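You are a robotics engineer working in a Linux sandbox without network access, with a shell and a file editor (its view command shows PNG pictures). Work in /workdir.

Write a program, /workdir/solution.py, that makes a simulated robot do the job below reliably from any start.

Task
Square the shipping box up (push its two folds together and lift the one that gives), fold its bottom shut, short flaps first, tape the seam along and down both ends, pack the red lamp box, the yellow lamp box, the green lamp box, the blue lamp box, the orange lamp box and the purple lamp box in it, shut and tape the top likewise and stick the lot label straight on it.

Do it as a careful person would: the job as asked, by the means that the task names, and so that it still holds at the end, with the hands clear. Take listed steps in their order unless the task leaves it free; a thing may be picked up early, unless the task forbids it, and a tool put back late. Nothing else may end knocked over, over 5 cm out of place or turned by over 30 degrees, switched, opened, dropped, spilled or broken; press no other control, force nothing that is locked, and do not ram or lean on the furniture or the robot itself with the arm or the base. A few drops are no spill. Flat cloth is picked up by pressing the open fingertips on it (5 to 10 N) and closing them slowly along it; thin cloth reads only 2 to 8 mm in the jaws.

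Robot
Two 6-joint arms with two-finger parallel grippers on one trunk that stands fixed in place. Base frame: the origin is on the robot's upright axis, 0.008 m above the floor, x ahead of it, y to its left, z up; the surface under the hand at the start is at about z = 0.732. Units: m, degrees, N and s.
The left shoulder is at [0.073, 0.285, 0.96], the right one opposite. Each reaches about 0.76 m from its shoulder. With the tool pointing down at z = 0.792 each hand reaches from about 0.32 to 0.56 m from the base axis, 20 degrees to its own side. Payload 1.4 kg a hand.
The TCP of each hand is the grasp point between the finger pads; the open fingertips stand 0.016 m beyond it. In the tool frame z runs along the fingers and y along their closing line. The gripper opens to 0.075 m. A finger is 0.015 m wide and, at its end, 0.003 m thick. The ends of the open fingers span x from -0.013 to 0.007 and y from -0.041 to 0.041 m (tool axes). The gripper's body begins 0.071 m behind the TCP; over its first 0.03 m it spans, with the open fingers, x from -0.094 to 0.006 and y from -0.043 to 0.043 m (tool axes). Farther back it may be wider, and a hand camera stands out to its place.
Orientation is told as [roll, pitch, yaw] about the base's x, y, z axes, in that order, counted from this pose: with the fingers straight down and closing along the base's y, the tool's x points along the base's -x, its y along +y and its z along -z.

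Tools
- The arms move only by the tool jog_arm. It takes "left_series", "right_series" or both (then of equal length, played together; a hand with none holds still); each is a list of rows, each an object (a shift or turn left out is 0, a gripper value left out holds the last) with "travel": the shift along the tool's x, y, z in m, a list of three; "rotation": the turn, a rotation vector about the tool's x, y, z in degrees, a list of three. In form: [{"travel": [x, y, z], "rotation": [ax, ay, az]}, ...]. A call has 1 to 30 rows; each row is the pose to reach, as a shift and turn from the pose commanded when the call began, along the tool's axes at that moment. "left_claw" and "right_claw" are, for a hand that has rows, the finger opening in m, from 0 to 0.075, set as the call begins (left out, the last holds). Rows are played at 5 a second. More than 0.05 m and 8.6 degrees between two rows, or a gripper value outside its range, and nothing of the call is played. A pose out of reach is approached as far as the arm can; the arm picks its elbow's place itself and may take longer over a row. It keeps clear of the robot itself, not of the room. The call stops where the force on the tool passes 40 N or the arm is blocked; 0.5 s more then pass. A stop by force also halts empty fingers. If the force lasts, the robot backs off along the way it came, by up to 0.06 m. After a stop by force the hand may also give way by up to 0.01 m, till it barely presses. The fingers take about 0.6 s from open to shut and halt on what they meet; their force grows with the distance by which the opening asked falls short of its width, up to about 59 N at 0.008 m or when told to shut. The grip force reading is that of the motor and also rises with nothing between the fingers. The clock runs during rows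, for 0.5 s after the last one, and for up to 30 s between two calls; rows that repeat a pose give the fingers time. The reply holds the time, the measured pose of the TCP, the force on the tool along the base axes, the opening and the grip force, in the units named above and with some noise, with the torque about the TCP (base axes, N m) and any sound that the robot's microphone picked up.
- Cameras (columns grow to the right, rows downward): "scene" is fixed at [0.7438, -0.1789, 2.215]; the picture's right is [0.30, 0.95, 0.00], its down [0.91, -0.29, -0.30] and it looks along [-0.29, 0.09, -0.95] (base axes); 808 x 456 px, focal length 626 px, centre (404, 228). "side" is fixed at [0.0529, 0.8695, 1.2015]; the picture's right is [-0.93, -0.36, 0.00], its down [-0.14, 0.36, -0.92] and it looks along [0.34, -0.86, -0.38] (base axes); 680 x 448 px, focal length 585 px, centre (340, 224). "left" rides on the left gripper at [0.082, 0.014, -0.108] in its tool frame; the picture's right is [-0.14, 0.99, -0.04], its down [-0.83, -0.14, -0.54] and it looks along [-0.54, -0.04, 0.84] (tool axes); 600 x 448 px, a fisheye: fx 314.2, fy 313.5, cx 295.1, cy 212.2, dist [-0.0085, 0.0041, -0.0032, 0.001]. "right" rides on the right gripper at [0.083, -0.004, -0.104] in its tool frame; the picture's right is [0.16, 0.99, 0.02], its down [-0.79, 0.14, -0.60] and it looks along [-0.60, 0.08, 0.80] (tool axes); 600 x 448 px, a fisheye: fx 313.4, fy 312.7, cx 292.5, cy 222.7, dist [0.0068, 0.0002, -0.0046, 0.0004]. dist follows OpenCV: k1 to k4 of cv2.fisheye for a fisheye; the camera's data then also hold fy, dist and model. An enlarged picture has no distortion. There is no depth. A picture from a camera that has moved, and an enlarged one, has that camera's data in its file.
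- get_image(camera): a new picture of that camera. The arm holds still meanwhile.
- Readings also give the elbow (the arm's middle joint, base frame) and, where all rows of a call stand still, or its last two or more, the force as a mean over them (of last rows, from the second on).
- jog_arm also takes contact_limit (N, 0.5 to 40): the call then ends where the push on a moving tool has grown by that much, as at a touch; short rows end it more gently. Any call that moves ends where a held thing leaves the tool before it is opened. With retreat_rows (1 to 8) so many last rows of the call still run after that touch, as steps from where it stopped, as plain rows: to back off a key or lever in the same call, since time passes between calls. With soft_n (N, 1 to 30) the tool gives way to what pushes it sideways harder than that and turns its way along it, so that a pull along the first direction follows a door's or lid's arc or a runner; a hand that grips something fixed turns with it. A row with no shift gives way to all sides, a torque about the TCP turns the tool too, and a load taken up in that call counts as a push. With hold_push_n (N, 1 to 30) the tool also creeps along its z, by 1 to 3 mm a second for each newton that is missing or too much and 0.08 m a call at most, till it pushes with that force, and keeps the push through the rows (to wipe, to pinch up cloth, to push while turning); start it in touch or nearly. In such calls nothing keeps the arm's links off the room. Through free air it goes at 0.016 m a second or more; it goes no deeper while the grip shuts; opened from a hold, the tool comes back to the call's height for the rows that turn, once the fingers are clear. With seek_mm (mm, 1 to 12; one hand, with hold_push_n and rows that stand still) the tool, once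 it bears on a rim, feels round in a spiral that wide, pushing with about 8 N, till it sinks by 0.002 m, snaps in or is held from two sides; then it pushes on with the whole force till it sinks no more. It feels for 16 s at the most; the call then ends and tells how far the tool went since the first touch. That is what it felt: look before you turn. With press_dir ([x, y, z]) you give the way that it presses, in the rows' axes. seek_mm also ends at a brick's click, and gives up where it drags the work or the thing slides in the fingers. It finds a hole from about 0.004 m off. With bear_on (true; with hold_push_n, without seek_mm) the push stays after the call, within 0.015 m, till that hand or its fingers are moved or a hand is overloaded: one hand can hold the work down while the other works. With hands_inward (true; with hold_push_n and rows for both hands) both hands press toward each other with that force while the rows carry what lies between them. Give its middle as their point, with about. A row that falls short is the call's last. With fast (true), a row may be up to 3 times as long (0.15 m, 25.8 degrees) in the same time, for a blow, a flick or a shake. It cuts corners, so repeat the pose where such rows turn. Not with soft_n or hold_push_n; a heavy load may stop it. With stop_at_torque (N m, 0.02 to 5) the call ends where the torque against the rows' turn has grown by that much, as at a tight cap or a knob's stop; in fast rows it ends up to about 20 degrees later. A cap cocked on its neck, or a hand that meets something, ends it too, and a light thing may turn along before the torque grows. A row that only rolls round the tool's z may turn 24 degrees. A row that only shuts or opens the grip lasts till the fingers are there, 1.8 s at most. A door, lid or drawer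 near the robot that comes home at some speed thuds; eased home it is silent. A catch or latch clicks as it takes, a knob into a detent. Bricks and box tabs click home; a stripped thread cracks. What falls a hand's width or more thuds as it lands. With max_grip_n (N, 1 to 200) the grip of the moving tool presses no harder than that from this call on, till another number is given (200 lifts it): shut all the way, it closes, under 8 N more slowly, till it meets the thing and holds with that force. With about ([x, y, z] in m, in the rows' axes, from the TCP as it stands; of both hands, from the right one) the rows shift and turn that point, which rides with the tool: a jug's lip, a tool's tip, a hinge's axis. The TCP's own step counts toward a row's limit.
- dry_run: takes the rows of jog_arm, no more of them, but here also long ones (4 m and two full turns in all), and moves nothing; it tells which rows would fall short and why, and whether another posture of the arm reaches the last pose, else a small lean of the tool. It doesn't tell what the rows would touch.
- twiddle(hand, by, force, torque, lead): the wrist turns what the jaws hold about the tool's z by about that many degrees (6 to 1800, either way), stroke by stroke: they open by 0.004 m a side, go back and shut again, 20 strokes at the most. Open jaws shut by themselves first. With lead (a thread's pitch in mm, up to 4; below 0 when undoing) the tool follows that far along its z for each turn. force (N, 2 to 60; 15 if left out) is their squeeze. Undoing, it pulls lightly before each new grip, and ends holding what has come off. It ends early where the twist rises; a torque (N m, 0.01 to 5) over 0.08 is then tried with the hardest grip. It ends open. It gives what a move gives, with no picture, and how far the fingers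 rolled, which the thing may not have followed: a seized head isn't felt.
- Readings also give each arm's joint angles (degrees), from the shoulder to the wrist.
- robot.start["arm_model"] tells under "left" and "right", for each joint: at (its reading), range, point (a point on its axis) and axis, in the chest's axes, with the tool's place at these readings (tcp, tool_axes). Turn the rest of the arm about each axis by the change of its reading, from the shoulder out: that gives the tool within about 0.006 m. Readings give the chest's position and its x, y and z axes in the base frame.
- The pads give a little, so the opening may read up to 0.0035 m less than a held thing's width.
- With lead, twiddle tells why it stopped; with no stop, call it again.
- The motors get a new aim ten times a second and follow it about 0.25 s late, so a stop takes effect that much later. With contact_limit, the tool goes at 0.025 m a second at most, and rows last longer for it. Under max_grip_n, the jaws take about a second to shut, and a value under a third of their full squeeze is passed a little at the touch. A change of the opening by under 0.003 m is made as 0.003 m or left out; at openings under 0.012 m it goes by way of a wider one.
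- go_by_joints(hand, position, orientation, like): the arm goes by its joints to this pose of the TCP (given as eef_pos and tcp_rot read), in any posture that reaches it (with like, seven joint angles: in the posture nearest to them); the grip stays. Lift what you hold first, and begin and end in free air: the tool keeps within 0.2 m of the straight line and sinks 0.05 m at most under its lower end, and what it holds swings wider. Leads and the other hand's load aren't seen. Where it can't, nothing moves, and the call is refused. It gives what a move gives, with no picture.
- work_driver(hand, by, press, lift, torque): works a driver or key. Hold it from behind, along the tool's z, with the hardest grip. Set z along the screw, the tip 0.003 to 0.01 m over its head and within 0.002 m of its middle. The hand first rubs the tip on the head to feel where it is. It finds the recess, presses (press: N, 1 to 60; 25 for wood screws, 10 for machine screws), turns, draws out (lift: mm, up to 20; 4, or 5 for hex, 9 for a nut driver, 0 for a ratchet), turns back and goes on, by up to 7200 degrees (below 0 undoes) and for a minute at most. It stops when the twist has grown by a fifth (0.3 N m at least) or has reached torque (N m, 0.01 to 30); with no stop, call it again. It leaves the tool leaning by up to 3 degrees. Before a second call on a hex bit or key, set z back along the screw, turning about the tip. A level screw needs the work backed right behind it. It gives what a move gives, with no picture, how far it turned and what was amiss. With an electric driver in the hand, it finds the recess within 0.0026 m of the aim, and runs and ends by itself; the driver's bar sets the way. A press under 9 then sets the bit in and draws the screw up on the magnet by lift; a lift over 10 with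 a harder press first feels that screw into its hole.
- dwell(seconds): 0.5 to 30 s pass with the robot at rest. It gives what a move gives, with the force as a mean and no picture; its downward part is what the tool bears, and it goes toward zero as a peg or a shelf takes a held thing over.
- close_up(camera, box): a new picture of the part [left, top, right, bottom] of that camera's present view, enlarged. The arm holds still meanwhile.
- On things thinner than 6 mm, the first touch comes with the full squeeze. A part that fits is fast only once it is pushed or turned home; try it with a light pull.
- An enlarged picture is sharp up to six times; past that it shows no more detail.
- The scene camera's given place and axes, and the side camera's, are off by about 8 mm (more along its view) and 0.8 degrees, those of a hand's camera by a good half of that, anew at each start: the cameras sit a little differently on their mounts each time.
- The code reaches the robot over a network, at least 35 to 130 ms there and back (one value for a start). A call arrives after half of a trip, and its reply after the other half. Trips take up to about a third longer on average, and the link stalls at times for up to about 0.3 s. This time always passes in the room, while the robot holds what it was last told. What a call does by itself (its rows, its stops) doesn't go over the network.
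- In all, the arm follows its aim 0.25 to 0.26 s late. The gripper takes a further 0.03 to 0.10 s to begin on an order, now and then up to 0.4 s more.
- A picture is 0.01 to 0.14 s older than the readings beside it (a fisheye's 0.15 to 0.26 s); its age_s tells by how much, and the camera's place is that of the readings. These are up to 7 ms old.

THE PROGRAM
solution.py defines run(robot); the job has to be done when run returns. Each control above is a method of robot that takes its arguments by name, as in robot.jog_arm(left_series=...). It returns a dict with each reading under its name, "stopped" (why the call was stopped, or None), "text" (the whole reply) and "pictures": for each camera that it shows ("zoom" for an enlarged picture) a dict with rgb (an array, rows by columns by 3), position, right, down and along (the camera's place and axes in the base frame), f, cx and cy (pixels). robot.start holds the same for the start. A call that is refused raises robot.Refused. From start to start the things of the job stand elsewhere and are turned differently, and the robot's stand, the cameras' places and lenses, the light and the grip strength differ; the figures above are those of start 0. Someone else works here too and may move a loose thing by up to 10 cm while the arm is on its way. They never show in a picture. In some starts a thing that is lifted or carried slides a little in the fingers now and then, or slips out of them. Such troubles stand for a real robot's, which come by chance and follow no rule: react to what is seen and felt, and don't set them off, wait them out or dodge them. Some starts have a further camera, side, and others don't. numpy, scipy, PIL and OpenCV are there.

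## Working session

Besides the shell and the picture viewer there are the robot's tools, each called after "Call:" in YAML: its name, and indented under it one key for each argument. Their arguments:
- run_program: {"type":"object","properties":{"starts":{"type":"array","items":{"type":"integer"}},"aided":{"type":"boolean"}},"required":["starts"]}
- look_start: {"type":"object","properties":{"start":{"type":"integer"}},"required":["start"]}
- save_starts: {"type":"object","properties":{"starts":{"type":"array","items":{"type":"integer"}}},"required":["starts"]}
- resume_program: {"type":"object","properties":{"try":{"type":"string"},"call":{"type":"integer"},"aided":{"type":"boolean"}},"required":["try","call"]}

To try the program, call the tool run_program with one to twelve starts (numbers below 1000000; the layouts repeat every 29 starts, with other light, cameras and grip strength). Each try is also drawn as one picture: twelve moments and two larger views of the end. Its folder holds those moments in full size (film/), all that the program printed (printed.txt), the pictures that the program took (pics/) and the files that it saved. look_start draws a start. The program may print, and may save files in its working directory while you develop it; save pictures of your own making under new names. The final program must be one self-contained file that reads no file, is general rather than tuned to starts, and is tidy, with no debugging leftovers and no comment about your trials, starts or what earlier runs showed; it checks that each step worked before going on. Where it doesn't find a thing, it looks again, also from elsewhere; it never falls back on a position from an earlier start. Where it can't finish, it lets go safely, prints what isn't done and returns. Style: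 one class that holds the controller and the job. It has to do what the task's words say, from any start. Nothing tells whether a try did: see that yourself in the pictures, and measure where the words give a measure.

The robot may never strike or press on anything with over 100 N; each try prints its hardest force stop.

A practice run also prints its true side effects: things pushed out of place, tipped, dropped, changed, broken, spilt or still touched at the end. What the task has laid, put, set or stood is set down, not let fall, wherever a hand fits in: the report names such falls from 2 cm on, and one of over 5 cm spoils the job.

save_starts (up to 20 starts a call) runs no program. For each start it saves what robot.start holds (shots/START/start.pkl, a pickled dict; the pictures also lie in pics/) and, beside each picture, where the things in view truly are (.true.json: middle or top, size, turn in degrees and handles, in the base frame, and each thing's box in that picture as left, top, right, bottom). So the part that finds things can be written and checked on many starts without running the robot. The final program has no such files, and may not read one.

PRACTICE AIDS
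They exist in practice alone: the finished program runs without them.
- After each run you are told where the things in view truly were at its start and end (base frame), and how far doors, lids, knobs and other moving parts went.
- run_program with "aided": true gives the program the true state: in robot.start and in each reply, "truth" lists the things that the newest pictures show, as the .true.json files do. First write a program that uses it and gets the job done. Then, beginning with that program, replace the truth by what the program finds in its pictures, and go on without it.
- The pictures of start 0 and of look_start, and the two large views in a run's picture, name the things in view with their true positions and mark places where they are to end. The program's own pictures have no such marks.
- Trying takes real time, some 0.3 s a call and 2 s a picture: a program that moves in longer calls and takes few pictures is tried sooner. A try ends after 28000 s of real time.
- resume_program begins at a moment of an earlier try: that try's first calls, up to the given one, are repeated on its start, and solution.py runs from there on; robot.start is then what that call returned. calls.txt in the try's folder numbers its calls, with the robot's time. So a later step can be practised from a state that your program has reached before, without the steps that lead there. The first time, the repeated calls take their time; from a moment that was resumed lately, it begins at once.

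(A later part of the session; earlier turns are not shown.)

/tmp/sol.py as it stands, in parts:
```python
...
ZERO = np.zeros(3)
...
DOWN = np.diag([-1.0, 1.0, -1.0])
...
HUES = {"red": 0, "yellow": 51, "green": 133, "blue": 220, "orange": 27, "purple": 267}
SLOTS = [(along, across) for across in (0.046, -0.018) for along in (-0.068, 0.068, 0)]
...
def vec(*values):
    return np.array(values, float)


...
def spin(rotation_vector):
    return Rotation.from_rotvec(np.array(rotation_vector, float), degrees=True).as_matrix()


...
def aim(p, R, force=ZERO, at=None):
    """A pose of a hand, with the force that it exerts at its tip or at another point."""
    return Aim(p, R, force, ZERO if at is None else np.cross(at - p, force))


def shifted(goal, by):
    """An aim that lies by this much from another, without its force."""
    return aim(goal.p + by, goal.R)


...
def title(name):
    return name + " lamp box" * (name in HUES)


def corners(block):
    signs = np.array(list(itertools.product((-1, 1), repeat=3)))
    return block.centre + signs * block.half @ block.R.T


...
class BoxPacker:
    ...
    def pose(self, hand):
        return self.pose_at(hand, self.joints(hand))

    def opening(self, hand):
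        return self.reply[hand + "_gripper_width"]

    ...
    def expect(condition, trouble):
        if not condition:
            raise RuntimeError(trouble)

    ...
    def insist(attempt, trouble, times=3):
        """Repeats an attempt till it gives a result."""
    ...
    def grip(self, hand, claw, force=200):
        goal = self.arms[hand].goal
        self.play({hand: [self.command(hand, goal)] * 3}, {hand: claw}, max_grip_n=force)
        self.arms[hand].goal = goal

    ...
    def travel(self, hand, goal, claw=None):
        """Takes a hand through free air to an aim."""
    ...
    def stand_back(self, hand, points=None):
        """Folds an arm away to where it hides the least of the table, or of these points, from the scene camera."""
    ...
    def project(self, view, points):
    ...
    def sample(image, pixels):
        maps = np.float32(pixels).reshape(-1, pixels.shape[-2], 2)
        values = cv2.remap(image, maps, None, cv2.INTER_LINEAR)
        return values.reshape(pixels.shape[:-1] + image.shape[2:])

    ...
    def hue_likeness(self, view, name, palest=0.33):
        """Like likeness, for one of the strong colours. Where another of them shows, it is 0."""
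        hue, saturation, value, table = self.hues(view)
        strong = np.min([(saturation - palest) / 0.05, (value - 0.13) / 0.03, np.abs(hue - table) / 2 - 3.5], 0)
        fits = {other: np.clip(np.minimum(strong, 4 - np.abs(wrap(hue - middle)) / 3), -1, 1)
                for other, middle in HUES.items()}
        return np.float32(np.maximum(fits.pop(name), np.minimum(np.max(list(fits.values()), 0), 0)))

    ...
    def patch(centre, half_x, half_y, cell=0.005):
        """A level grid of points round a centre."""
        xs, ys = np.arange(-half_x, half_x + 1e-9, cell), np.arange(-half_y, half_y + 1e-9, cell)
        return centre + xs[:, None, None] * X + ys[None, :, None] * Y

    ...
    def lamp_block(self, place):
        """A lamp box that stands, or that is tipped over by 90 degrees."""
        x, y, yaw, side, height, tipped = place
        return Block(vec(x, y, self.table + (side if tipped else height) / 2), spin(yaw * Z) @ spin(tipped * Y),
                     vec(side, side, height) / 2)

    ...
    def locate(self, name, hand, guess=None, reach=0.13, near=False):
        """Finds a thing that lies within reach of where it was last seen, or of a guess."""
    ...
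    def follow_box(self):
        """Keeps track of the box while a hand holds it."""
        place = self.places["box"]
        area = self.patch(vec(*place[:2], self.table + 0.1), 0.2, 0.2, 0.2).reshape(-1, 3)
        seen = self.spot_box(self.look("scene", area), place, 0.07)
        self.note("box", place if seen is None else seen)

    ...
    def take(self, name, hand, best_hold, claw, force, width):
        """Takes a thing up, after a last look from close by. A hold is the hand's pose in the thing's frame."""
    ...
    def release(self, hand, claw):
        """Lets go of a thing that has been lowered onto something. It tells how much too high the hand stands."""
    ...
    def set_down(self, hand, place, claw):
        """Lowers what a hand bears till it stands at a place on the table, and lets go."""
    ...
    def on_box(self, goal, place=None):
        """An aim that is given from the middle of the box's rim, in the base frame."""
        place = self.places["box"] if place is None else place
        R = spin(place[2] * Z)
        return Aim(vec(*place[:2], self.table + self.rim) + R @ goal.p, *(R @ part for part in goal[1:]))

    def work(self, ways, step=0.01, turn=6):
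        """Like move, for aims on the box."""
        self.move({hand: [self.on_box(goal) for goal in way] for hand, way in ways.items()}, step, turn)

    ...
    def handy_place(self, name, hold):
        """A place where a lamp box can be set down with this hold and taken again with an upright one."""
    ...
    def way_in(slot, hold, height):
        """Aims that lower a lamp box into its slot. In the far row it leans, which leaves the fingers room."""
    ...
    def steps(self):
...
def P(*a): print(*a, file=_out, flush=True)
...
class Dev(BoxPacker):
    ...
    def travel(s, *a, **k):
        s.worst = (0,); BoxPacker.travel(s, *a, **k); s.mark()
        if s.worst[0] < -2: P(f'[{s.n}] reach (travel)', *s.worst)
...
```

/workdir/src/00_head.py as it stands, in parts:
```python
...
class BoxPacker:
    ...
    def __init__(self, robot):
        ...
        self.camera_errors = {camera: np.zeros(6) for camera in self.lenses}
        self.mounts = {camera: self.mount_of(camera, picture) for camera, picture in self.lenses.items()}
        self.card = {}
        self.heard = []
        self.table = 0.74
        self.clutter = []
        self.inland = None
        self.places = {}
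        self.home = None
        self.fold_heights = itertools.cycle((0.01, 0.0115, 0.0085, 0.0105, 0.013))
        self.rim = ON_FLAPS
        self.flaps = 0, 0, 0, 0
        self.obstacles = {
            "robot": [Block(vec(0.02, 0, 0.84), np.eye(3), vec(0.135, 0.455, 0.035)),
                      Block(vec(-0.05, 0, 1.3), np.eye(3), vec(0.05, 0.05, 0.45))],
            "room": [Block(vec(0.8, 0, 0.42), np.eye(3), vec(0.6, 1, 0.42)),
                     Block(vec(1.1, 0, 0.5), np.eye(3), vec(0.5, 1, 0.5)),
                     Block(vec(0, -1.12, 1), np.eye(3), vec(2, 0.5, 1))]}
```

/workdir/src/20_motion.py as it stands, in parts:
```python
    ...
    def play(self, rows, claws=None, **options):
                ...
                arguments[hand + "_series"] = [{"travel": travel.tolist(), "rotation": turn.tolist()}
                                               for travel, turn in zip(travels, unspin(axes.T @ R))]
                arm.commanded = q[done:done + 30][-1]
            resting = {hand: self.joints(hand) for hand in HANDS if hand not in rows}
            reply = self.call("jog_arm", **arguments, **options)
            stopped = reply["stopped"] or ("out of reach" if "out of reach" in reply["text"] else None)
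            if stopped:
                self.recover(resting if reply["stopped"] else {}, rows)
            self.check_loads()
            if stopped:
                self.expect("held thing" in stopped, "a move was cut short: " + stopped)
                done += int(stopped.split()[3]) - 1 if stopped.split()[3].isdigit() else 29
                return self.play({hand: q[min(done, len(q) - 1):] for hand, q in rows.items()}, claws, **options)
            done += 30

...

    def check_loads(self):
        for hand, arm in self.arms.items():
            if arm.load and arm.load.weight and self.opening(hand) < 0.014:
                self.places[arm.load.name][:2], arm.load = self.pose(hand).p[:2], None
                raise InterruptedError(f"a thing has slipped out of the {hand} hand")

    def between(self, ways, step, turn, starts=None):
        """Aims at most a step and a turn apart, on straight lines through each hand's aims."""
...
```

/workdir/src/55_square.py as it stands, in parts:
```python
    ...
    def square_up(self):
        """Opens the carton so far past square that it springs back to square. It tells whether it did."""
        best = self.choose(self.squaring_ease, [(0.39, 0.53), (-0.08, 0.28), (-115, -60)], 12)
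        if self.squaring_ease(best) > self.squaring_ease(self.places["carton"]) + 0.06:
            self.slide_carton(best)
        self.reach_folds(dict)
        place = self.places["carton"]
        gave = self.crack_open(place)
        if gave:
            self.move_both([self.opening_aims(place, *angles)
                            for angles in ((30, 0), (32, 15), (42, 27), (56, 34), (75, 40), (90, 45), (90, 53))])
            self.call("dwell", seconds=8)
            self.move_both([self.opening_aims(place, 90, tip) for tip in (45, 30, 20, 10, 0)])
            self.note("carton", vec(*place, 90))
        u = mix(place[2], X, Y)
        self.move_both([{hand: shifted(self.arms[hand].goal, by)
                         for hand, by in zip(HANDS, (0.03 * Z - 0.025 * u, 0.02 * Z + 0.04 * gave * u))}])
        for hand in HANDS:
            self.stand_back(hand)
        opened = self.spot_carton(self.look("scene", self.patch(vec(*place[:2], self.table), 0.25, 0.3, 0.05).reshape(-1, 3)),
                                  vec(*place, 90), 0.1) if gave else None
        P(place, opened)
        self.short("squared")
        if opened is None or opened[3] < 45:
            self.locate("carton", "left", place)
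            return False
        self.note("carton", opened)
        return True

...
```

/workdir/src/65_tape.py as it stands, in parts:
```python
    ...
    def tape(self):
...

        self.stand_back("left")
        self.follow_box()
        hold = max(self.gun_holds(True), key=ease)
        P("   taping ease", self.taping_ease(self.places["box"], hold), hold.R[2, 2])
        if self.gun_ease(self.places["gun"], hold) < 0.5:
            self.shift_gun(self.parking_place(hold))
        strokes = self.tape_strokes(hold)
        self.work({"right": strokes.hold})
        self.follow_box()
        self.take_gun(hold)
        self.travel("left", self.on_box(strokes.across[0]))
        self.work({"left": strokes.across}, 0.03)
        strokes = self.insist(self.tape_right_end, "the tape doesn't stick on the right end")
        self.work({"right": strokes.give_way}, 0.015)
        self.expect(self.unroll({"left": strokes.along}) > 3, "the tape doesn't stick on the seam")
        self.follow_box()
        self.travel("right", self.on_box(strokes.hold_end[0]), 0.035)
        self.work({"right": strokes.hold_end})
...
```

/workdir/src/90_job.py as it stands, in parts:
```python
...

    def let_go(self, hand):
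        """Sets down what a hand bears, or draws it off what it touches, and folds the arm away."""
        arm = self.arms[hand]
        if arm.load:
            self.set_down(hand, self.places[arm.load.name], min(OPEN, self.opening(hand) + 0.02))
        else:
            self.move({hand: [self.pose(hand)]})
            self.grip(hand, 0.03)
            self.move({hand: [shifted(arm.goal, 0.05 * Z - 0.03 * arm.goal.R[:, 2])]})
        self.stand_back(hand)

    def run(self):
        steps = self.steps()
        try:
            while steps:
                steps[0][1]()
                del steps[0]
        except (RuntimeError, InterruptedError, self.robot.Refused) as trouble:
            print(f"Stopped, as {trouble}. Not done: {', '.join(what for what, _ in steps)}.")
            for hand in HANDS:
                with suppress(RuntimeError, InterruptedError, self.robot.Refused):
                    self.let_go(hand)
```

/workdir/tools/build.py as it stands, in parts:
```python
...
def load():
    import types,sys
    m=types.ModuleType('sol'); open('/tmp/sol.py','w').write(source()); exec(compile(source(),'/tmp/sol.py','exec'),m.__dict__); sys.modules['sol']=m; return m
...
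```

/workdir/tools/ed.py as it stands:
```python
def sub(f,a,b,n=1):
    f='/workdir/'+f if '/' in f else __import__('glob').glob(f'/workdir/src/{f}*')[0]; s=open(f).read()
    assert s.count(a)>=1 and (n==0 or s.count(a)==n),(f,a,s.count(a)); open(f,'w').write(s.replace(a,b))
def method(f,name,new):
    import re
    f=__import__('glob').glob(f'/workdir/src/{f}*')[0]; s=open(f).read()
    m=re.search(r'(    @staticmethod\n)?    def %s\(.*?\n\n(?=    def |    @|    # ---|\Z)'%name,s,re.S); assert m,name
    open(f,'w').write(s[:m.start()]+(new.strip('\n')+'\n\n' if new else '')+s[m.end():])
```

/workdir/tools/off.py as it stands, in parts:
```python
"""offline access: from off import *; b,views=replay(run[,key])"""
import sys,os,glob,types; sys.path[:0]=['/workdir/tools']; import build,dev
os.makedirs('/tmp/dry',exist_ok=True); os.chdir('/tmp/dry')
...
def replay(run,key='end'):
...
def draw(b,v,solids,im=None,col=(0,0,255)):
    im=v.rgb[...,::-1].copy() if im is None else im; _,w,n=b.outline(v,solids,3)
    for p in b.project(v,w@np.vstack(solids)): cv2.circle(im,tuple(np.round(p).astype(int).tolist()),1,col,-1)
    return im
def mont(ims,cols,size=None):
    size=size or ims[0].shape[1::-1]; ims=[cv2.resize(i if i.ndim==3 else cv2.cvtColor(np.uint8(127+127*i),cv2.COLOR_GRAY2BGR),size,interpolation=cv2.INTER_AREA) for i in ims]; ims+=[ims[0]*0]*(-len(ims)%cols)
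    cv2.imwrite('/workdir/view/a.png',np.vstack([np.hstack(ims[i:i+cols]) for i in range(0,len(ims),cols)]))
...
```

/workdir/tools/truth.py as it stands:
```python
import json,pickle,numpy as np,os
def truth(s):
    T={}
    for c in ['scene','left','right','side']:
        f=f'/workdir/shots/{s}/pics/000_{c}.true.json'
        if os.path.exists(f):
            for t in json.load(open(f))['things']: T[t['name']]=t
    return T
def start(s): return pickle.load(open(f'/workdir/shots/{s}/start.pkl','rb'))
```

```bash
cd /workdir && cat src/60_flaps.py src/70_turn.py src/75_pack.py src/80_label.py
```

```text
    # ------------------------------------------------------------------ shutting the flaps

    def on_box(self, goal, place=None):
        """An aim that is given from the middle of the box's rim, in the base frame."""
        place = self.places["box"] if place is None else place
        R = spin(place[2] * Z)
        return Aim(vec(*place[:2], self.table + self.rim) + R @ goal.p, *(R @ part for part in goal[1:]))

    def work(self, ways, step=0.01, turn=6):
        """Like move, for aims on the box."""
        self.move({hand: [self.on_box(goal) for goal in way] for hand, way in ways.items()}, step, turn)

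    def fold(self, ways, flaps, highest=0.008, step=0.01):
        """Like work, to fold the flaps to these angles. It tells whether the first hand got down and the box stayed."""
        hand, before = next(iter(ways)), self.places["box"]
        self.work(ways, step, 4)
        self.flaps = flaps
        self.follow_box()
        miss, moved = self.pose(hand).p - self.arms[hand].goal.p, (self.places["box"] - before)[:2]
        P("   miss", hand, (1000 * miss @ spin(self.places["box"][2] * Z)).round())
        self.short(str(flaps))
        return -0.014 < miss[2] < highest and np.linalg.norm(moved) < highest + 0.014

    @staticmethod
    def slant(flap, slope, skew):
        """Tool axes with the side of the shut fingers sloping down over a flap, and skewed along its crease."""
        under = -mix(slope, Z, flap.outward)
        R = frame(mix(FINGER_TAPER, mix(skew, mix(slope, flap.outward, -Z), flap.along), under), under)
        return R if R[:, 0] @ flap.along < 0 else R @ spin(180 * Z)

    def on_edge(self, flap, angle, force, up=0):
        """A sloping finger that presses straight down on a flap's edge folds it without pushing the box away."""
        edge = flap.crease + FLAP * mix(angle, Z, -flap.outward) + up * Z
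        tip = edge + 0.027 * mix(flap.slope, flap.outward, -Z) + 0.003 * mix(flap.slope, Z, flap.outward)
        return aim(tip, self.slant(flap, flap.slope, flap.skew), -force * mix(10 * (angle < 48), Z, flap.outward), edge)

    def on_face(self, flap, angle, force, slope, skew, up=0):
        tip = flap.crease + 0.054 * mix(angle, Z, -flap.outward) + (BOARD + up) * Z
        return aim(tip, self.slant(flap, slope, skew), -force * Z)

    @staticmethod
    def bar(lean, force, along=0.02, up=0.002, swing=0):
        """The right fingertips on the back flap. As they lean over, the fingers lie across the front flap too."""
        R, point = spin(-swing * (Y + Z)) @ frame(mix(lean, -Z, Y), -X), vec(along, 0.022, up)
        return aim(point - 0.005 * R[:, 0], R, -force * Z, point)

    def flap_strokes(self):
        """The ways of the hands that shut the flaps."""
        def short(flap):
            steps = (0, 0, 0.04), (0, 0, 0.005), (4, 8), (14, 11.5), (29, 9), (44, 7), (60, 5.5)
            return ([self.on_edge(flap, *step) for step in steps]
                    + [self.on_face(flap, angle, 5, slope, 16) for angle, slope in ((78, 43), (92, 54), (over, 58))])

        def off_short(flap):
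            return [self.on_face(flap, *step) for step in ((75, 2, 58, 16), (55, 0, 58, 25), (45, 0, 58, 30, 0.01), (45, 0, 50, 35, 0.06))]

        def wing(angle, tilt, force=0, at=0, off=ZERO):
            R = spin(6 * Z) @ spin(27 * X) @ frame(mix(tilt, -Z, -X), Y)
            point = left.crease + 0.062 * mix(angle, Z, X) + vec(0, (28 - tilt) / 2500, 0.003) + off
            return aim(point + 0.008 * R[:, 0], R, -force * Z, vec(at, *point[1:]))

        right, left = Flap(vec(0.112, 0, -BOARD), X, Y, 25, 32), Flap(vec(-0.112, 0, -BOARD), -X, Y, 25, 32)
        back, front = Flap(vec(-0.068, 0.077, 0), Y, X, 20, 55), Flap(vec(-0.068, -0.077, 0), -Y, X, 25, 55)
        long = (0, 0, 0.04), (0, 0, 0.005), (5, 10), (15, 15), (30, 13), (47, 11)
        over = 108 if self.rim == ON_FLAPS else 100
        return SimpleNamespace(
            short={"left": short(right), "right": short(left)}, off_short={"left": off_short(right), "right": off_short(left)},
            both=[wing(55, 30, off=0.05 * Z), wing(55, 25, off=0.005 * Z), wing(60, 25, 2, -0.05), wing(80, 25, 3.5, -0.05),
                  wing(90, 28, 4.5, -0.035), wing(92, 34, 5.5, -0.015), wing(92, 39, 6.3, -0.008)],
            off_both=[wing(88, 41, off=vec(*off)) for off in (ZERO, (0.012, -0.012, 0.03), (0.08, -0.035, 0.1))],
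            back=[self.on_edge(back, *step) for step in long],
            back_on=[self.on_edge(back, angle, 12) for angle in (50, 55, 62)],
            back_down=[self.on_edge(back, 72, 13), self.on_face(back, 85, 12, 30, 52), self.on_face(back, 92, 12, 45, 48)],
            off_back=[self.on_face(back, 90, 0, 48, 48), self.on_face(back, 80, 0, 45, 50, 0.02), self.on_edge(back, 20, 0, 0.05)],
            hold=[self.bar(38, 0, 0.04, 0.1), self.bar(29, 0, up=0.04), self.bar(25, 0, up=0.004), self.bar(25, 11)],
            front=[self.on_edge(front, *step) for step in (*long, (65, 10))]
            + [self.on_face(front, 80, 9, 42, 52), self.on_face(front, 92, 9, 55, 48)],
            bar=[self.bar(lean, 11) for lean in (35, 50, 65, 80)],
            off_front=[self.on_face(front, angle, 0, 55, 48, up) for angle, up in ((90, 0), (80, 0.02), (80, 0.1))])

    def crease_short_flap(self, hand, strokes):
        """Folds the short flap that lies across from a hand in so far that it springs only part way back."""
        self.approach("box", lambda place: {hand: self.on_box(strokes.short[hand][0], place)})
        folded = self.fold({hand: strokes.short[hand]}, (0, 56, 0, 56 * (hand == "right")))
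        self.work({hand: strokes.off_short[hand]}, 0.015)
        return folded

    def hold_short_flaps(self, strokes):
        """Lays the side of the right hand across both short flaps."""
        self.approach("box", lambda place: {"right": self.on_box(strokes.both[0], place)})
        if self.fold({"right": strokes.both}, (0, 90, 0, 90)):
            return True
        self.work({"right": strokes.both[2::-1]})
        self.flaps = 0, 56, 0, 56
        return False

    def shut_flaps(self):
        """Folds the short flaps in and the long ones over them. The right hand stays on to hold these down."""
        strokes = self.flap_strokes()
        self.insist(partial(self.crease_short_flap, "left", strokes), "the right flap doesn't fold")
        self.stand_back("left")
        self.insist(partial(self.crease_short_flap, "right", strokes), "the left flap doesn't fold")
        self.insist(partial(self.hold_short_flaps, strokes), "the short flaps don't stay down")
        self.travel("left", self.on_box(strokes.back[0]), 0)
        self.expect(self.fold({"left": strokes.back}, (0, 90, 40, 90), 0.02), "the back flap doesn't fold")
        self.work({"left": strokes.back_on, "right": strokes.off_both}, 0.015)
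        self.expect(self.fold({"left": strokes.back_down}, (0, 90, 90, 90), 0.02, 0.008), "the back flap doesn't go down")
        self.travel("right", self.on_box(strokes.hold[0]), 0.02)
        self.work({"right": strokes.hold}, 0.012)
        self.work({"left": strokes.off_back}, 0.015)
        self.follow_box()
        self.travel("left", self.on_box(strokes.front[0]))
        self.expect(self.fold({"left": strokes.front}, (90, 90, 90, 90), 0.014), "the front flap doesn't fold")
        self.work({"right": strokes.bar}, 0.015)
        self.work({"left": strokes.off_front, "right": [self.bar(80, 17)] * 3}, 0.015)

    # ------------------------------------------------------------------ turning the box over and sliding it

    def end_aims(self, place, across, up, squeeze=0, out=0, down=0):
        """Aims with the shut fingertips against the two end walls, at a point across the box and up from the table."""
        u, a, toward = mix(place[2], X, Y), mix(place[2], Y, -X), mix((place[2] - 90) / 2, X, Y)
        point, ahead = vec(*place[:2], self.table + up) + across * a, mix(75, np.cross(Z, toward), -Z)
        return {hand: aim(point - side * (LENGTH / 2 + 0.007 + out) * u,
                          frame(mix(48, side * toward, ahead), -toward) @ spin(-25 * side * Z), side * squeeze * u - down * Z)
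                for hand, side in SIDE.items()}

    def clasp_box(self, across, up, squeeze):
        place = self.approach("box", lambda place: self.end_aims(place, across, up + 0.02, out=0.03))
        self.move_both([self.end_aims(place, across, up, out=out) for out in (0.012, 0)])
        self.move_both([self.end_aims(place, across, up, share * squeeze) for share in (0.3, 0.6, 1)])
        apart = np.linalg.norm(self.pose("left").p - self.pose("right").p)
        P("   apart", apart)
        self.expect(abs(apart - LENGTH - 0.012) < 0.015, "the hands get no hold of the box")
        return place

    def leave_box_at(self, end, place, across, up):
        """Slides the clasped box from its place to another, and lets go."""
        self.move_both([self.end_aims(step, across, up, 7, down=0.7) for step in np.linspace(place, end, 4)], 0.008, 3)
        self.move_both([self.end_aims(end, across, up, 4), self.end_aims(end, across, up),
                        self.end_aims(end, across, up, out=0.015), self.end_aims(end, across, up + 0.02, out=0.035)])
        self.note("box", end)
        for hand in HANDS:
            self.stand_back(hand)
        self.locate("box", "left")

    def slide_box(self, end):
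        self.leave_box_at(end, self.clasp_box(0, 0.085, 7), 0, 0.085)

    def turn_over(self):
        """Lifts the box below its middle, so that it swings over between the fingertips, and rolls it onto its bottom."""
        across, up = 0.03, ON_FLAPS / 2
        place = self.clasp_box(-across, up, 12)
        self.move_both([self.end_aims(place, *point, 12) for point in ((-0.015, 0.12), (0, 0.14), (0, 0.165))], 0.006)
        self.peek("lifted")
        edge, radius = -WIDTH / 2 - BOARD, np.hypot(WIDTH / 2 + BOARD + across, up)
        arc = [vec(edge, 0) + radius * mix(angle, X, Y)[:2] for angle in (80, 70, 60, 50)]
        self.move_both([self.end_aims(place, arc[0][0], 0.165, 12)])
        self.peek("back")
        self.move_both([self.end_aims(place, *point, 12) for point in (*arc, (across, up))], 0.006)
        self.peek("set")
        self.rim, self.flaps = ON_BOTTOM, (0, 0, 0, 0)
        self.things_moved()
        self.leave_box_at(self.packing_place(), place, across, up)

    # ------------------------------------------------------------------ packing

    @staticmethod
    def lamp_holds(height, leans):
        """Poses of the hand on the upper end of a lamp box, in its frame."""
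        axes = [spin(yaw * Z) @ spin(lean * Y) @ DOWN for lean in leans for yaw in range(0, 360, 90)]
        return [aim((0.078 - height / 2 - 0.012 * np.hypot(*R[:2, 2])) * Z + TIP * R[:, 2], R) for R in axes]

    def lamp_ease(self, name, place, hold):
        return self.ease("right", [self.grasp(name, place, hold, up) for up in (0, 0.08)], (name,), place[3] + 0.016)

    def best_lamp_hold(self, name):
        """An upright hold if one can be had; of equal ones, that which is nearest to the hand's pose."""
        def score(hold):
            turn = np.linalg.norm(unspin(self.grasp(name, place, hold).R @ self.pose("right").R.T))
            return self.lamp_ease(name, place, hold) + 0.45 * (hold.R[2, 2] < -0.99) - 0.3 * hold.R[2, 2] - turn / 2000
        place = self.places[name]
        return max(self.lamp_holds(place[4], (45, -45, 55, -55) if place[5] else (0, 15, -15, 30, -30, 45, -45)), key=score)

    def handy_place(self, name, hold):
        """A place where a lamp box can be set down with this hold and taken again with an upright one."""
        def score(numbers):
            place = vec(*numbers, *self.places[name][3:5], 0)
            free = min(1, self.on_map(self.inland, place) / 0.02 - 2.5, self.gap(wire([self.lamp_block(place)]), ("table",)) / 0.03)
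            if free < 0.5:
                return free - 9
            upright = max(self.lamp_ease(name, place, other) for other in self.lamp_holds(place[4], [0]))
            return free + min(upright, self.lamp_ease(name, place, hold)) - np.linalg.norm((place - self.places[name])[:2])
        return vec(*self.choose(score, [(0.3, 0.56), (-0.55, -0.1), (-180, 180)], 5, 12), *self.places[name][3:5], 0)

    @staticmethod
    def way_in(slot, hold, height):
        """Aims that lower a lamp box into its slot. In the far row it leans, which leaves the fingers room."""
        along, across = slot
        far, camera = across > 0, 180 * (along < 0)
        steps = [(0.035, 0.21, 20), (0.03, 0.15, 13), (0.025, 0.1, 8), (0.035, 0.03, 8), (across, 0.004, 8)] if far else \
                [(across + 0.01, 0.21, 20), (across + 0.005, 0.15, 13), (across, 0.1, 4), (across, 0.03, 0), (across, 0.001, 0)]
        turn, floor = spin(90 * round((camera - heading(hold.R[:, 0])) / 90) * Z), BOARD * (1 + bool(along)) - ON_BOTTOM
        return [aim(vec(along, a, floor + up) + spin(lean * X) @ turn @ (hold.p + height / 2 * Z), spin(lean * X) @ turn @ hold.R)
                for a, up, lean in steps]

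    def packing_place(self):
        """Where the right hand reaches all the slots, with room round the lamp boxes."""
        def score(numbers):
            place = vec(*numbers, 90)
            free = min(1, self.gap(wire(self.standing_box(place)[::3]), ("box", "table")) / 0.07, self.on_map(self.inland, place) / 0.02 - 4.5)
            room = min(self.room("right", self.on_box(goal, place)) for goal in aims)
            sliding = self.ease_of_both([self.end_aims(place, 0.015, 0.09, out=out) for out in (0, 0.035)], ["box"])
            return 2 * free + min(1, room / 8) + sliding - np.abs(place - self.places["box"]) @ (1, 1, 0.002, 0)
        hold = self.lamp_holds(LAMP_HEIGHT, [0])[0]
        aims = [goal for slot in SLOTS for goal in self.way_in(slot, hold, LAMP_HEIGHT)[:3]]
        return vec(*self.choose(score, [(0.37, 0.5), (-0.14, 0.06), (-75, -42)], 10, 6), 90)

    def pack(self, name, slot):
        """Stands a lamp box in its slot. One that can't be taken upright is first brought to where it can."""
        for _ in range(3):
            side, height = self.locate(name, "right")[3:5]
            hold = self.take(name, "right", partial(self.best_lamp_hold, name), side + 0.016, 12, side)
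            if hold.R[2, 2] < -0.99:
                break
            self.set_down("right", self.handy_place(name, hold), side + 0.016)
        self.expect(self.arms["right"].load, "the hand gets no upright hold")
        way = self.way_in(slot, hold, height)
        self.travel("right", self.on_box(way[0]))
        self.follow_box()
        self.work({"right": way[:3]}, 0.02)
        self.work({"right": way[3:]}, 0.012)
        P("   miss", self.release("right", side + 0.01))
        above = shifted(way[1], 0.02 * Z - 1.3 * slot[0] * X)
        self.work({"right": [shifted(way[-1], 0.03 * Z), *way[2:0:-1], above]}, 0.02)
        guess = vec(*self.on_box(aim(vec(*slot, 0), DOWN)).p[:2], 0, side, height + 1.5 * BOARD, 0)
        seen = self.spot_lamp(name, self.look("right"), guess, 0.03)
        P("   packed", name, None if seen is None else (seen - guess)[:2] @ spin(self.places["box"][2] * Z)[:2, :2])

    # ------------------------------------------------------------------ labelling

    @staticmethod
    def label_holds():
        """Pinches on the end of the label that juts from the feeder, in its frame."""
        return [aim(-0.032 * Y, frame(mix(skew, mix(pitch, Y, -Z), -X), side * mix(pitch, Z, Y)))
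                for pitch in (24, 30, 36) for skew in (0, 10, -10, 20, 30, 45) for side in (1, -1)]

    @staticmethod
    def held_label(pose, hold):
        """The label as it sticks out of the fingers and droops."""
        R = pose.R @ hold.R.T @ spin((-7 - np.degrees(np.arcsin(abs(hold.R[1, 1])))) * X)
        return Block(pose.p - R @ hold.p, R, LABEL / 2)

    def label_way(self, place, hold, steps):
        """Aims of the pinch that lie back and up from where it holds the label at a place."""
        return [shifted(self.grasp("label", place, hold, up), back * mix(place[2], -Y, X)) for back, up in steps]

    def label_place(self):
        """Where the label belongs: on the middle of a long flap, along the seam."""
        return vec(*self.on_box(aim(FLAP / 2 * Y, DOWN)).p[:2], self.places["box"][2] - 90, self.rim + 0.002)

    def seen_label_hold(self, hold):
        """The hold on the label as the scene camera shows it, if it does."""
        def slid(slide):
            return aim(hold.p + (*slide[:2], 0), spin(slide[2] * hold.R[:, 1]) @ hold.R)

        pose = self.pose("left")
        view = self.look("scene", self.patch(self.held_label(pose, hold).centre, 0.08, 0.08, 0.08).reshape(-1, 3))
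        slide, met = self.fit([view], [self.paper(view, pose.p)], lambda slide: [corners(self.held_label(pose, slid(slide)))],
                              ZERO, (0.005, 0.003, 6), (32, 16, 8, 4))
        P("   label", slide, round(met, 2))
        return slid(slide) if met > 0.45 else None

    def take_label(self):
        """Peels the label off its feeder, and tells the hold on it."""
        def ease(hold):
            taking = self.ease("left", self.label_way(self.places["label"], hold, way_in + way_out), ["label"], 0.025, ("table", "feeder"))
            return min(taking, self.ease("left", self.label_way(self.label_place(), hold, [(0, 0.01), (0.05, 0.04)]), (), 0.012, ["box"]))

        way_in, way_out = [(0.035, 0.008), (0, -0.002)], [(-0.002, 0.015), (-0.008, 0.04), (0, 0.06), (0.02, 0.11)]
        for _ in range(3):
            self.locate("label", "left")
            hold = max(self.label_holds(), key=ease)
            place = self.approach("label", lambda place: {"left": self.label_way(place, hold, way_in)[0]}, 0.025)
            self.move({"left": self.label_way(place, hold, way_in)}, 0.008)
            self.grip("left", 0)
            self.move({"left": self.label_way(place, hold, way_out)}, 0.007)
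            hold = self.seen_label_hold(hold)
            if hold:
                return hold
            self.grip("left", 0.025)
        raise RuntimeError("the left hand gets no hold of the label")

    def dab(self, along, across):
        """The way of the right fingertips down onto a spot of the label."""
        point = self.on_box(aim(vec(along, FLAP / 2 + across, 0.002), DOWN)).p
        R = spin(heading(point - self.arms["right"].base) * Z) @ DOWN
        press = self.leaned("right", aim(point, R, -8 * Z), -R[:, 1], range(20, 55, 5))
        return [shifted(press, 0.015 * Z), shifted(press, ZERO), press]

    def stick_label(self):
        """Lays the label's free end on the box, holds that down while the pinch draws out, and presses it on all over."""
        self.locate("box", "right")
        hold = self.take_label()
        balls = wire([self.held_label(aim(ZERO, np.eye(3)), hold)])
        self.arms["left"].load = SimpleNamespace(name="label", weight=0, centre=ZERO, point=ZERO, balls=balls, hold=hold)
        self.approach("box", lambda _: {"left": self.label_way(self.label_place(), hold, [(-0.011, 0.07)])[0]})
        hold, place = self.seen_label_hold(hold) or hold, self.label_place()
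        self.move({"left": self.label_way(place, hold, ((-0.011, 0.06), (-0.011, 0.04), (-0.004, 0.022), (0, 0.008)))}, 0.005)
        self.arms["left"].load = None
        dabs = [self.dab(along, across) for along in np.linspace(0.035, -0.038, 6) for across in (-0.014, 0.014)]
        self.travel("right", shifted(dabs[0][0], 0.02 * Z), 0)
        self.move({"right": self.dab(0.028, 0)})
        self.grip("left", 0.012)
        self.move({"left": self.label_way(place, hold, ((0.02, 0.008), (0.06, 0.03)))}, 0.005)
        self.stand_back("left")
        self.move({"right": self.dab(0.028, 0)[::-1] + [goal for dab in dabs for goal in dab + dab[::-1]]}, 0.01)
        self.stand_back("right")
        seen = self.locate("label", "right", place, 0.04)
        P("   label at", seen - place)
        self.expect(abs(wrap(seen[2] - self.locate("box", "right")[2] - 90, 180)) < 5, "the label doesn't lie straight")
```

```bash
cd /workdir && for r in runs/110_* runs/112_*; do grep -B1 packed $r/out.txt | grep -v '^--' | awk '/miss/{printf "m%.0f ", $2*1000} /packed/{gsub(/[\[\]]/," "); printf "%s %s,%s | ", substr($2,1,1), ($3=="None"?"None":sprintf("%.0f",$3*1000)), sprintf("%.0f",$4*1000)}'; echo $r; done | grep '|'; cat tools/sum.sh; cat tools/go.py
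```

```text
m3 r None,0 | y None,0 | g -1,2 | m6 b None,0 | m4 o None,0 | m5 p -0,-2 | runs/110_start1
m1 r None,0 | m3 y None,0 | m2 g -0,4 | m4 b None,0 | m3 o None,0 | m3 p -1,2 | runs/110_start10
m2 r None,0 | m2 y None,0 | m2 g -0,-0 | m4 b None,0 | m4 o None,0 | m4 p 1,-1 | runs/110_start12
m2 r -1,6 | y None,0 | g -1,4 | m5 b -1,2 | m4 o None,0 | m4 p 0,-2 | runs/110_start3
m2 r None,0 | m2 y None,0 | m2 g 0,3 | m5 b None,0 | m6 o 0,2 | m3 p 2,0 | runs/110_start4
m1 r None,0 | m2 y None,0 | m3 g 1,2 | m4 b None,0 | m4 o None,0 | m5 p -4,2 | runs/110_start8
m4 r 1,5 | m2 y None,0 | m3 g -1,2 | m4 b None,0 | m3 o None,0 | m4 p -0,-1 | runs/112_start0
m1 r None,0 | y None,0 | g None,0 | m5 b None,0 | m4 o None,0 | m4 p -2,2 | runs/112_start11
m3 r 0,6 | y -1,5 | g -6,4 | m4 b 1,-0 | m5 o -1,3 | m5 p -2,0 | runs/112_start14
m3 r -2,6 | y None,0 | g 1,5 | m5 b 1,4 | m5 o None,0 | m3 p -0,0 | runs/112_start15
m1 r None,0 | y None,0 | m3 g None,0 | m4 b None,0 | m4 o None,0 | m5 p -1,1 | runs/112_start17
m2 r -1,6 | y None,0 | g -0,4 | m4 b None,0 | m4 o None,0 | m4 p 1,1 | runs/112_start2
m2 r None,0 | y None,0 | g -3,8 | m4 b None,0 | m5 o None,0 | runs/112_start7
m3 r -2,4 | y None,0 | g -1,1 | m4 b None,0 | m4 o None,0 | m4 p 1,1 | runs/112_start9
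#!/bin/bash
# sum.sh [run prefix]: one line per start: last step done and the reason for the abort
cd /workdir; p=${1:-$(ls runs | tail -1 | cut -c1-3)}
for r in runs/$p*; do echo "${r#runs/} $(grep '^== ' $r/out.txt | tail -2 | tr '\n' ' ') stops:$(grep -c '!!.*\(stopped\|out of reach\)' $r/out.txt) $(grep -o ', in [a-z_]*$' $r/out.txt | cut -c6- | tr '\n' '>') $(grep '^[A-Za-z]*Error' $r/out.txt | cut -c1-150)"; done
"""go.py UNTIL [run key]: dev build that does the job's steps up to UNTIL"""
import sys; import dev
st=None
if len(sys.argv)>2: d,n,st=dev.getstate(*sys.argv[2:4]); print(d,n)
open('/workdir/solution.py','w').write(dev.text('d4',st)+f'\nUNTIL={sys.argv[1]}\n')
```

```bash
cd /workdir && cat > /tmp/c23.py <<'EOF'
from off import *
ims=[]
for run in ('112_start11','112_start17'):
    b,V=replay(run); S=pickle.load(open(f'/workdir/runs/{run}/log.pkl','rb'))['states']
    for i,(name,slot) in enumerate(zip(HUES,SLOTS)):
        n=S[f's{8+i}']; v=[v for v in V if v.n==n][0]; c,_=Dev(SimpleNamespace(start={}),pickle.loads(zlib.decompress(S[n]))),0
        g=vec(*c.on_box(aim(vec(*slot,0),DOWN)).p[:2],c.places['box'][2],.046,.091,0)
        ims.append(draw(c,v,[corners(c.lamp_block(g))[1::2]]))
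mont(ims,6,(210,157))
EOF
./py /tmp/c23.py 2>/dev/null
```

```text
(no output)
```

View /workdir/view/a.png

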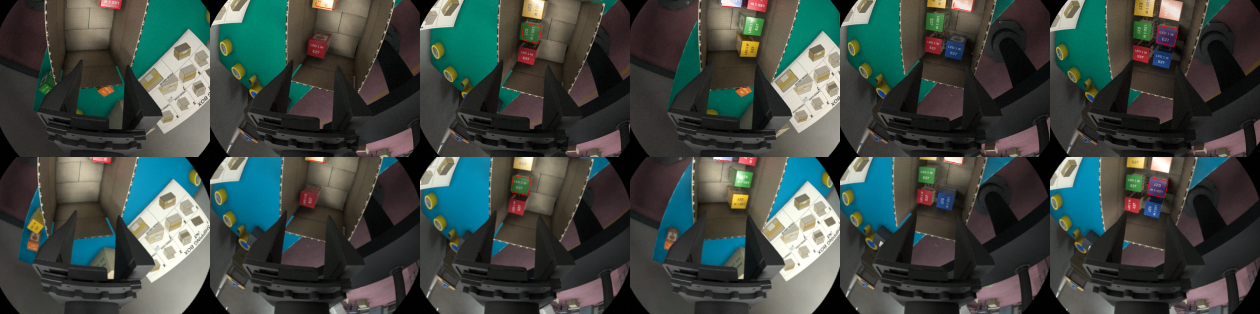

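```bash
cd /workdir && cat > /tmp/c23.py <<'EOF'
from off import *
for d in sorted(glob.glob('/workdir/runs/11[02]_*')):
    run=d.split('/')[-1]; S=pickle.load(open(d+'/log.pkl','rb'))['states']
    if 's13' not in S: continue
    b,V=replay(run); M=[]
    for i,(name,slot) in enumerate(zip(HUES,SLOTS)):
        n=S[f's{8+i}']; v=[v for v in V if v.n==n][0]; c=Dev(SimpleNamespace(start={}),pickle.loads(zlib.decompress(S[n])))
        pl=c.places['box']; level=c.on_box(aim(-0.025*Z,DOWN)).p+c.patch(ZERO,.1,.065)@spin(pl[2]*Z).T
        M.append([(c.sample(c.hue_likeness(v,k,.4),c.project(v,level))>0).mean() for k in HUES])
    M=np.array(M)*100; print(run,'new',np.diag(M).round(1),'end',M[-1].round(1),'false',np.triu(M,1).max(0).round(1))
EOF
./py /tmp/c23.py 2>/dev/null
```

```text
110_start1 new [2.2 3.6 6.  0.5 1.4 6.7] end [ 9.9  9.   7.3 10.1  3.3  6.7] false [0.  0.6 0.  0.  1.6 0. ]
110_start10 new [3.1 4.9 5.6 1.6 1.8 6.5] end [8.9 7.  7.  9.2 1.8 6.5] false [0.  1.9 0.  0.  2.8 0. ]
110_start12 new [3.3 3.5 5.9 0.6 1.4 5.6] end [9.3 7.  6.3 9.6 3.5 5.6] false [0.  0.2 0.  0.  0.6 0. ]
110_start3 new [6.1 0.5 5.9 6.8 0.8 6.1] end [ 8.4  5.6  6.8 10.2  0.3  6.1] false [0.  0.  0.  0.  0.1 0. ]
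110_start4 new [1.3 1.5 3.5 0.8 2.6 5.4] end [9.7 4.6 6.1 9.8 1.2 5.4] false [0.  0.  0.  0.  0.5 0. ]
110_start8 new [1.5 1.1 5.7 0.7 0.5 6.1] end [7.9 7.9 7.2 8.5 2.  6.1] false [0.  0.  0.  0.  0.7 0. ]
112_start0 new [4.7 2.1 4.8 3.  4.8 6.2] end [9.5 8.  5.  8.6 6.4 6.2] false [0. 0. 0. 0. 8. 0.]
112_start11 new [0.9 1.1 0.5 0.  1.3 5.6] end [9.  6.6 1.7 9.1 1.6 5.6] false [0.  0.2 0.  0.  5.9 0. ]
112_start14 new [6.6 5.5 6.  7.9 4.2 8.1] end [ 8.6 10.3  6.7 10.5  6.1  8.1] false [0.  0.1 0.  0.  1.9 0. ]
112_start15 new [6.2 2.4 5.4 5.6 0.9 7.5] end [9.6 8.  6.3 9.8 3.3 7.5] false [0.  0.  0.  0.  7.2 0.5]
112_start17 new [1.3 0.3 2.3 0.  0.1 3.2] end [8.5 4.8 2.5 8.8 0.6 3.2] false [0.  0.  0.  0.  3.2 0. ]
112_start2 new [6.1 0.  2.8 3.7 3.8 6.4] end [9.8 3.5 5.8 9.7 4.7 6.4] false [0.  0.  0.  0.  3.2 0. ]
112_start9 new [3.5 1.  5.2 2.2 0.2 5.5] end [8.3 5.3 6.8 8.9 0.3 5.5] false [0.  0.  0.  0.  0.2 0. ]
```

```bash
cd /workdir && cat dev/d4.py; cat > /tmp/e1.py <<'EOF'
import sys; sys.path[:0]=['/workdir/tools']
from ed import sub, method
sub('55',"(-115, -60)], 12)","(-115, -60)], 12, 14)")
method('20','check_loads','''
    def check_loads(self):
        for hand, arm in self.arms.items():
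            if arm.load and arm.load.weight and self.opening(hand) < 0.014:
                self.fallen, arm.load = (hand, arm.load.name), None
                raise InterruptedError(f"a thing has slipped out of the {hand} hand")
''')
sub('00','''        self.home = None
''','''        self.home = None
        self.fallen = None
''')
method('75','pack','''
    def lower_into_box(self, way):
        """Lowers the held lamp box along its way in. It tells whether it got past its neighbours."""
        self.follow_box()
        self.work({"right": way[:3]}, 0.02)
        self.work({"right": way[3:4]}, 0.012)
        free = self.pose("right").p[2] < self.arms["right"].goal.p[2] + 0.014
        self.work({"right": way[4:] if free else way[2::-1]}, 0.012)
        return free

    def pack(self, name, slot):
        """Stands a lamp box in its slot. One that can't be taken upright is first brought to where it can."""
        for _ in range(3):
            side, height = self.locate(name, "right")[3:5]
            hold = self.take(name, "right", partial(self.best_lamp_hold, name), side + 0.016, 12, side)
            if hold.R[2, 2] < -0.99:
                break
            self.set_down("right", self.handy_place(name, hold), side + 0.016)
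        self.expect(self.arms["right"].load, f"the right hand gets no upright hold of the {title(name)}")
        way = self.way_in(slot, hold, height)
        self.travel("right", self.on_box(way[0]))
        self.insist(partial(self.lower_into_box, way), f"the {title(name)} doesn't go in")
        P("   miss", self.release("right", side + 0.01))
        self.work({"right": [shifted(way[-1], 0.03 * Z), way[2], shifted(way[1], 0.02 * Z)]}, 0.02)
''')
sub('65','''        self.work({"right": strokes.hold})
        self.follow_box()
''','''        if np.linalg.norm(self.pose("right").p - self.on_box(strokes.hold[0]).p) > 0.06:
            self.travel("right", self.on_box(strokes.give_way[1]), 0.02)
        self.work({"right": strokes.hold})
        self.follow_box()
''')
sub('90','''    def let_go(self''','''    def find_fallen(self):
        """Finds what has slipped out of a hand."""
        hand, name = self.fallen
        guess = vec(*self.pose(hand).p[:2], *self.places[name][2:])
        self.grip(hand, 0.05)
        self.stand_back(hand)
        self.locate(name, hand, guess, 0.25)

    def see_through(self, step):
        """Does a step, and does it anew if a thing slips out of the fingers on the way."""
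        for _ in range(4):
            try:
                return step()
            except InterruptedError:
                P("   FALLEN", self.fallen, self.pose(self.fallen[0]).p)
                self.find_fallen()
        raise RuntimeError("things keep slipping out of the fingers")

    def let_go(self''')
sub('90','steps[0][1]()','self.see_through(steps[0][1])')
sub('dev/d4.py','step();','s.see_through(step);')
EOF
./py /tmp/e1.py && ./py tools/go.py 18
```

```text
def main(s):
    if s.rim is None: s.rim=ON_FLAPS; s.flaps=0,0,0,0
    if not hasattr(s,'home'): s.home=vec(.579,.2336,25.2)
    s.done=getattr(s,'done',0)
    for i,(what,step) in list(enumerate(s.steps()))[s.done:UNTIL]:
        t=time.process_time(); step(); s.done=i+1; s.mark(f's{i+1}'); P('   done:',what,'cpu',round(time.process_time()-t))
```

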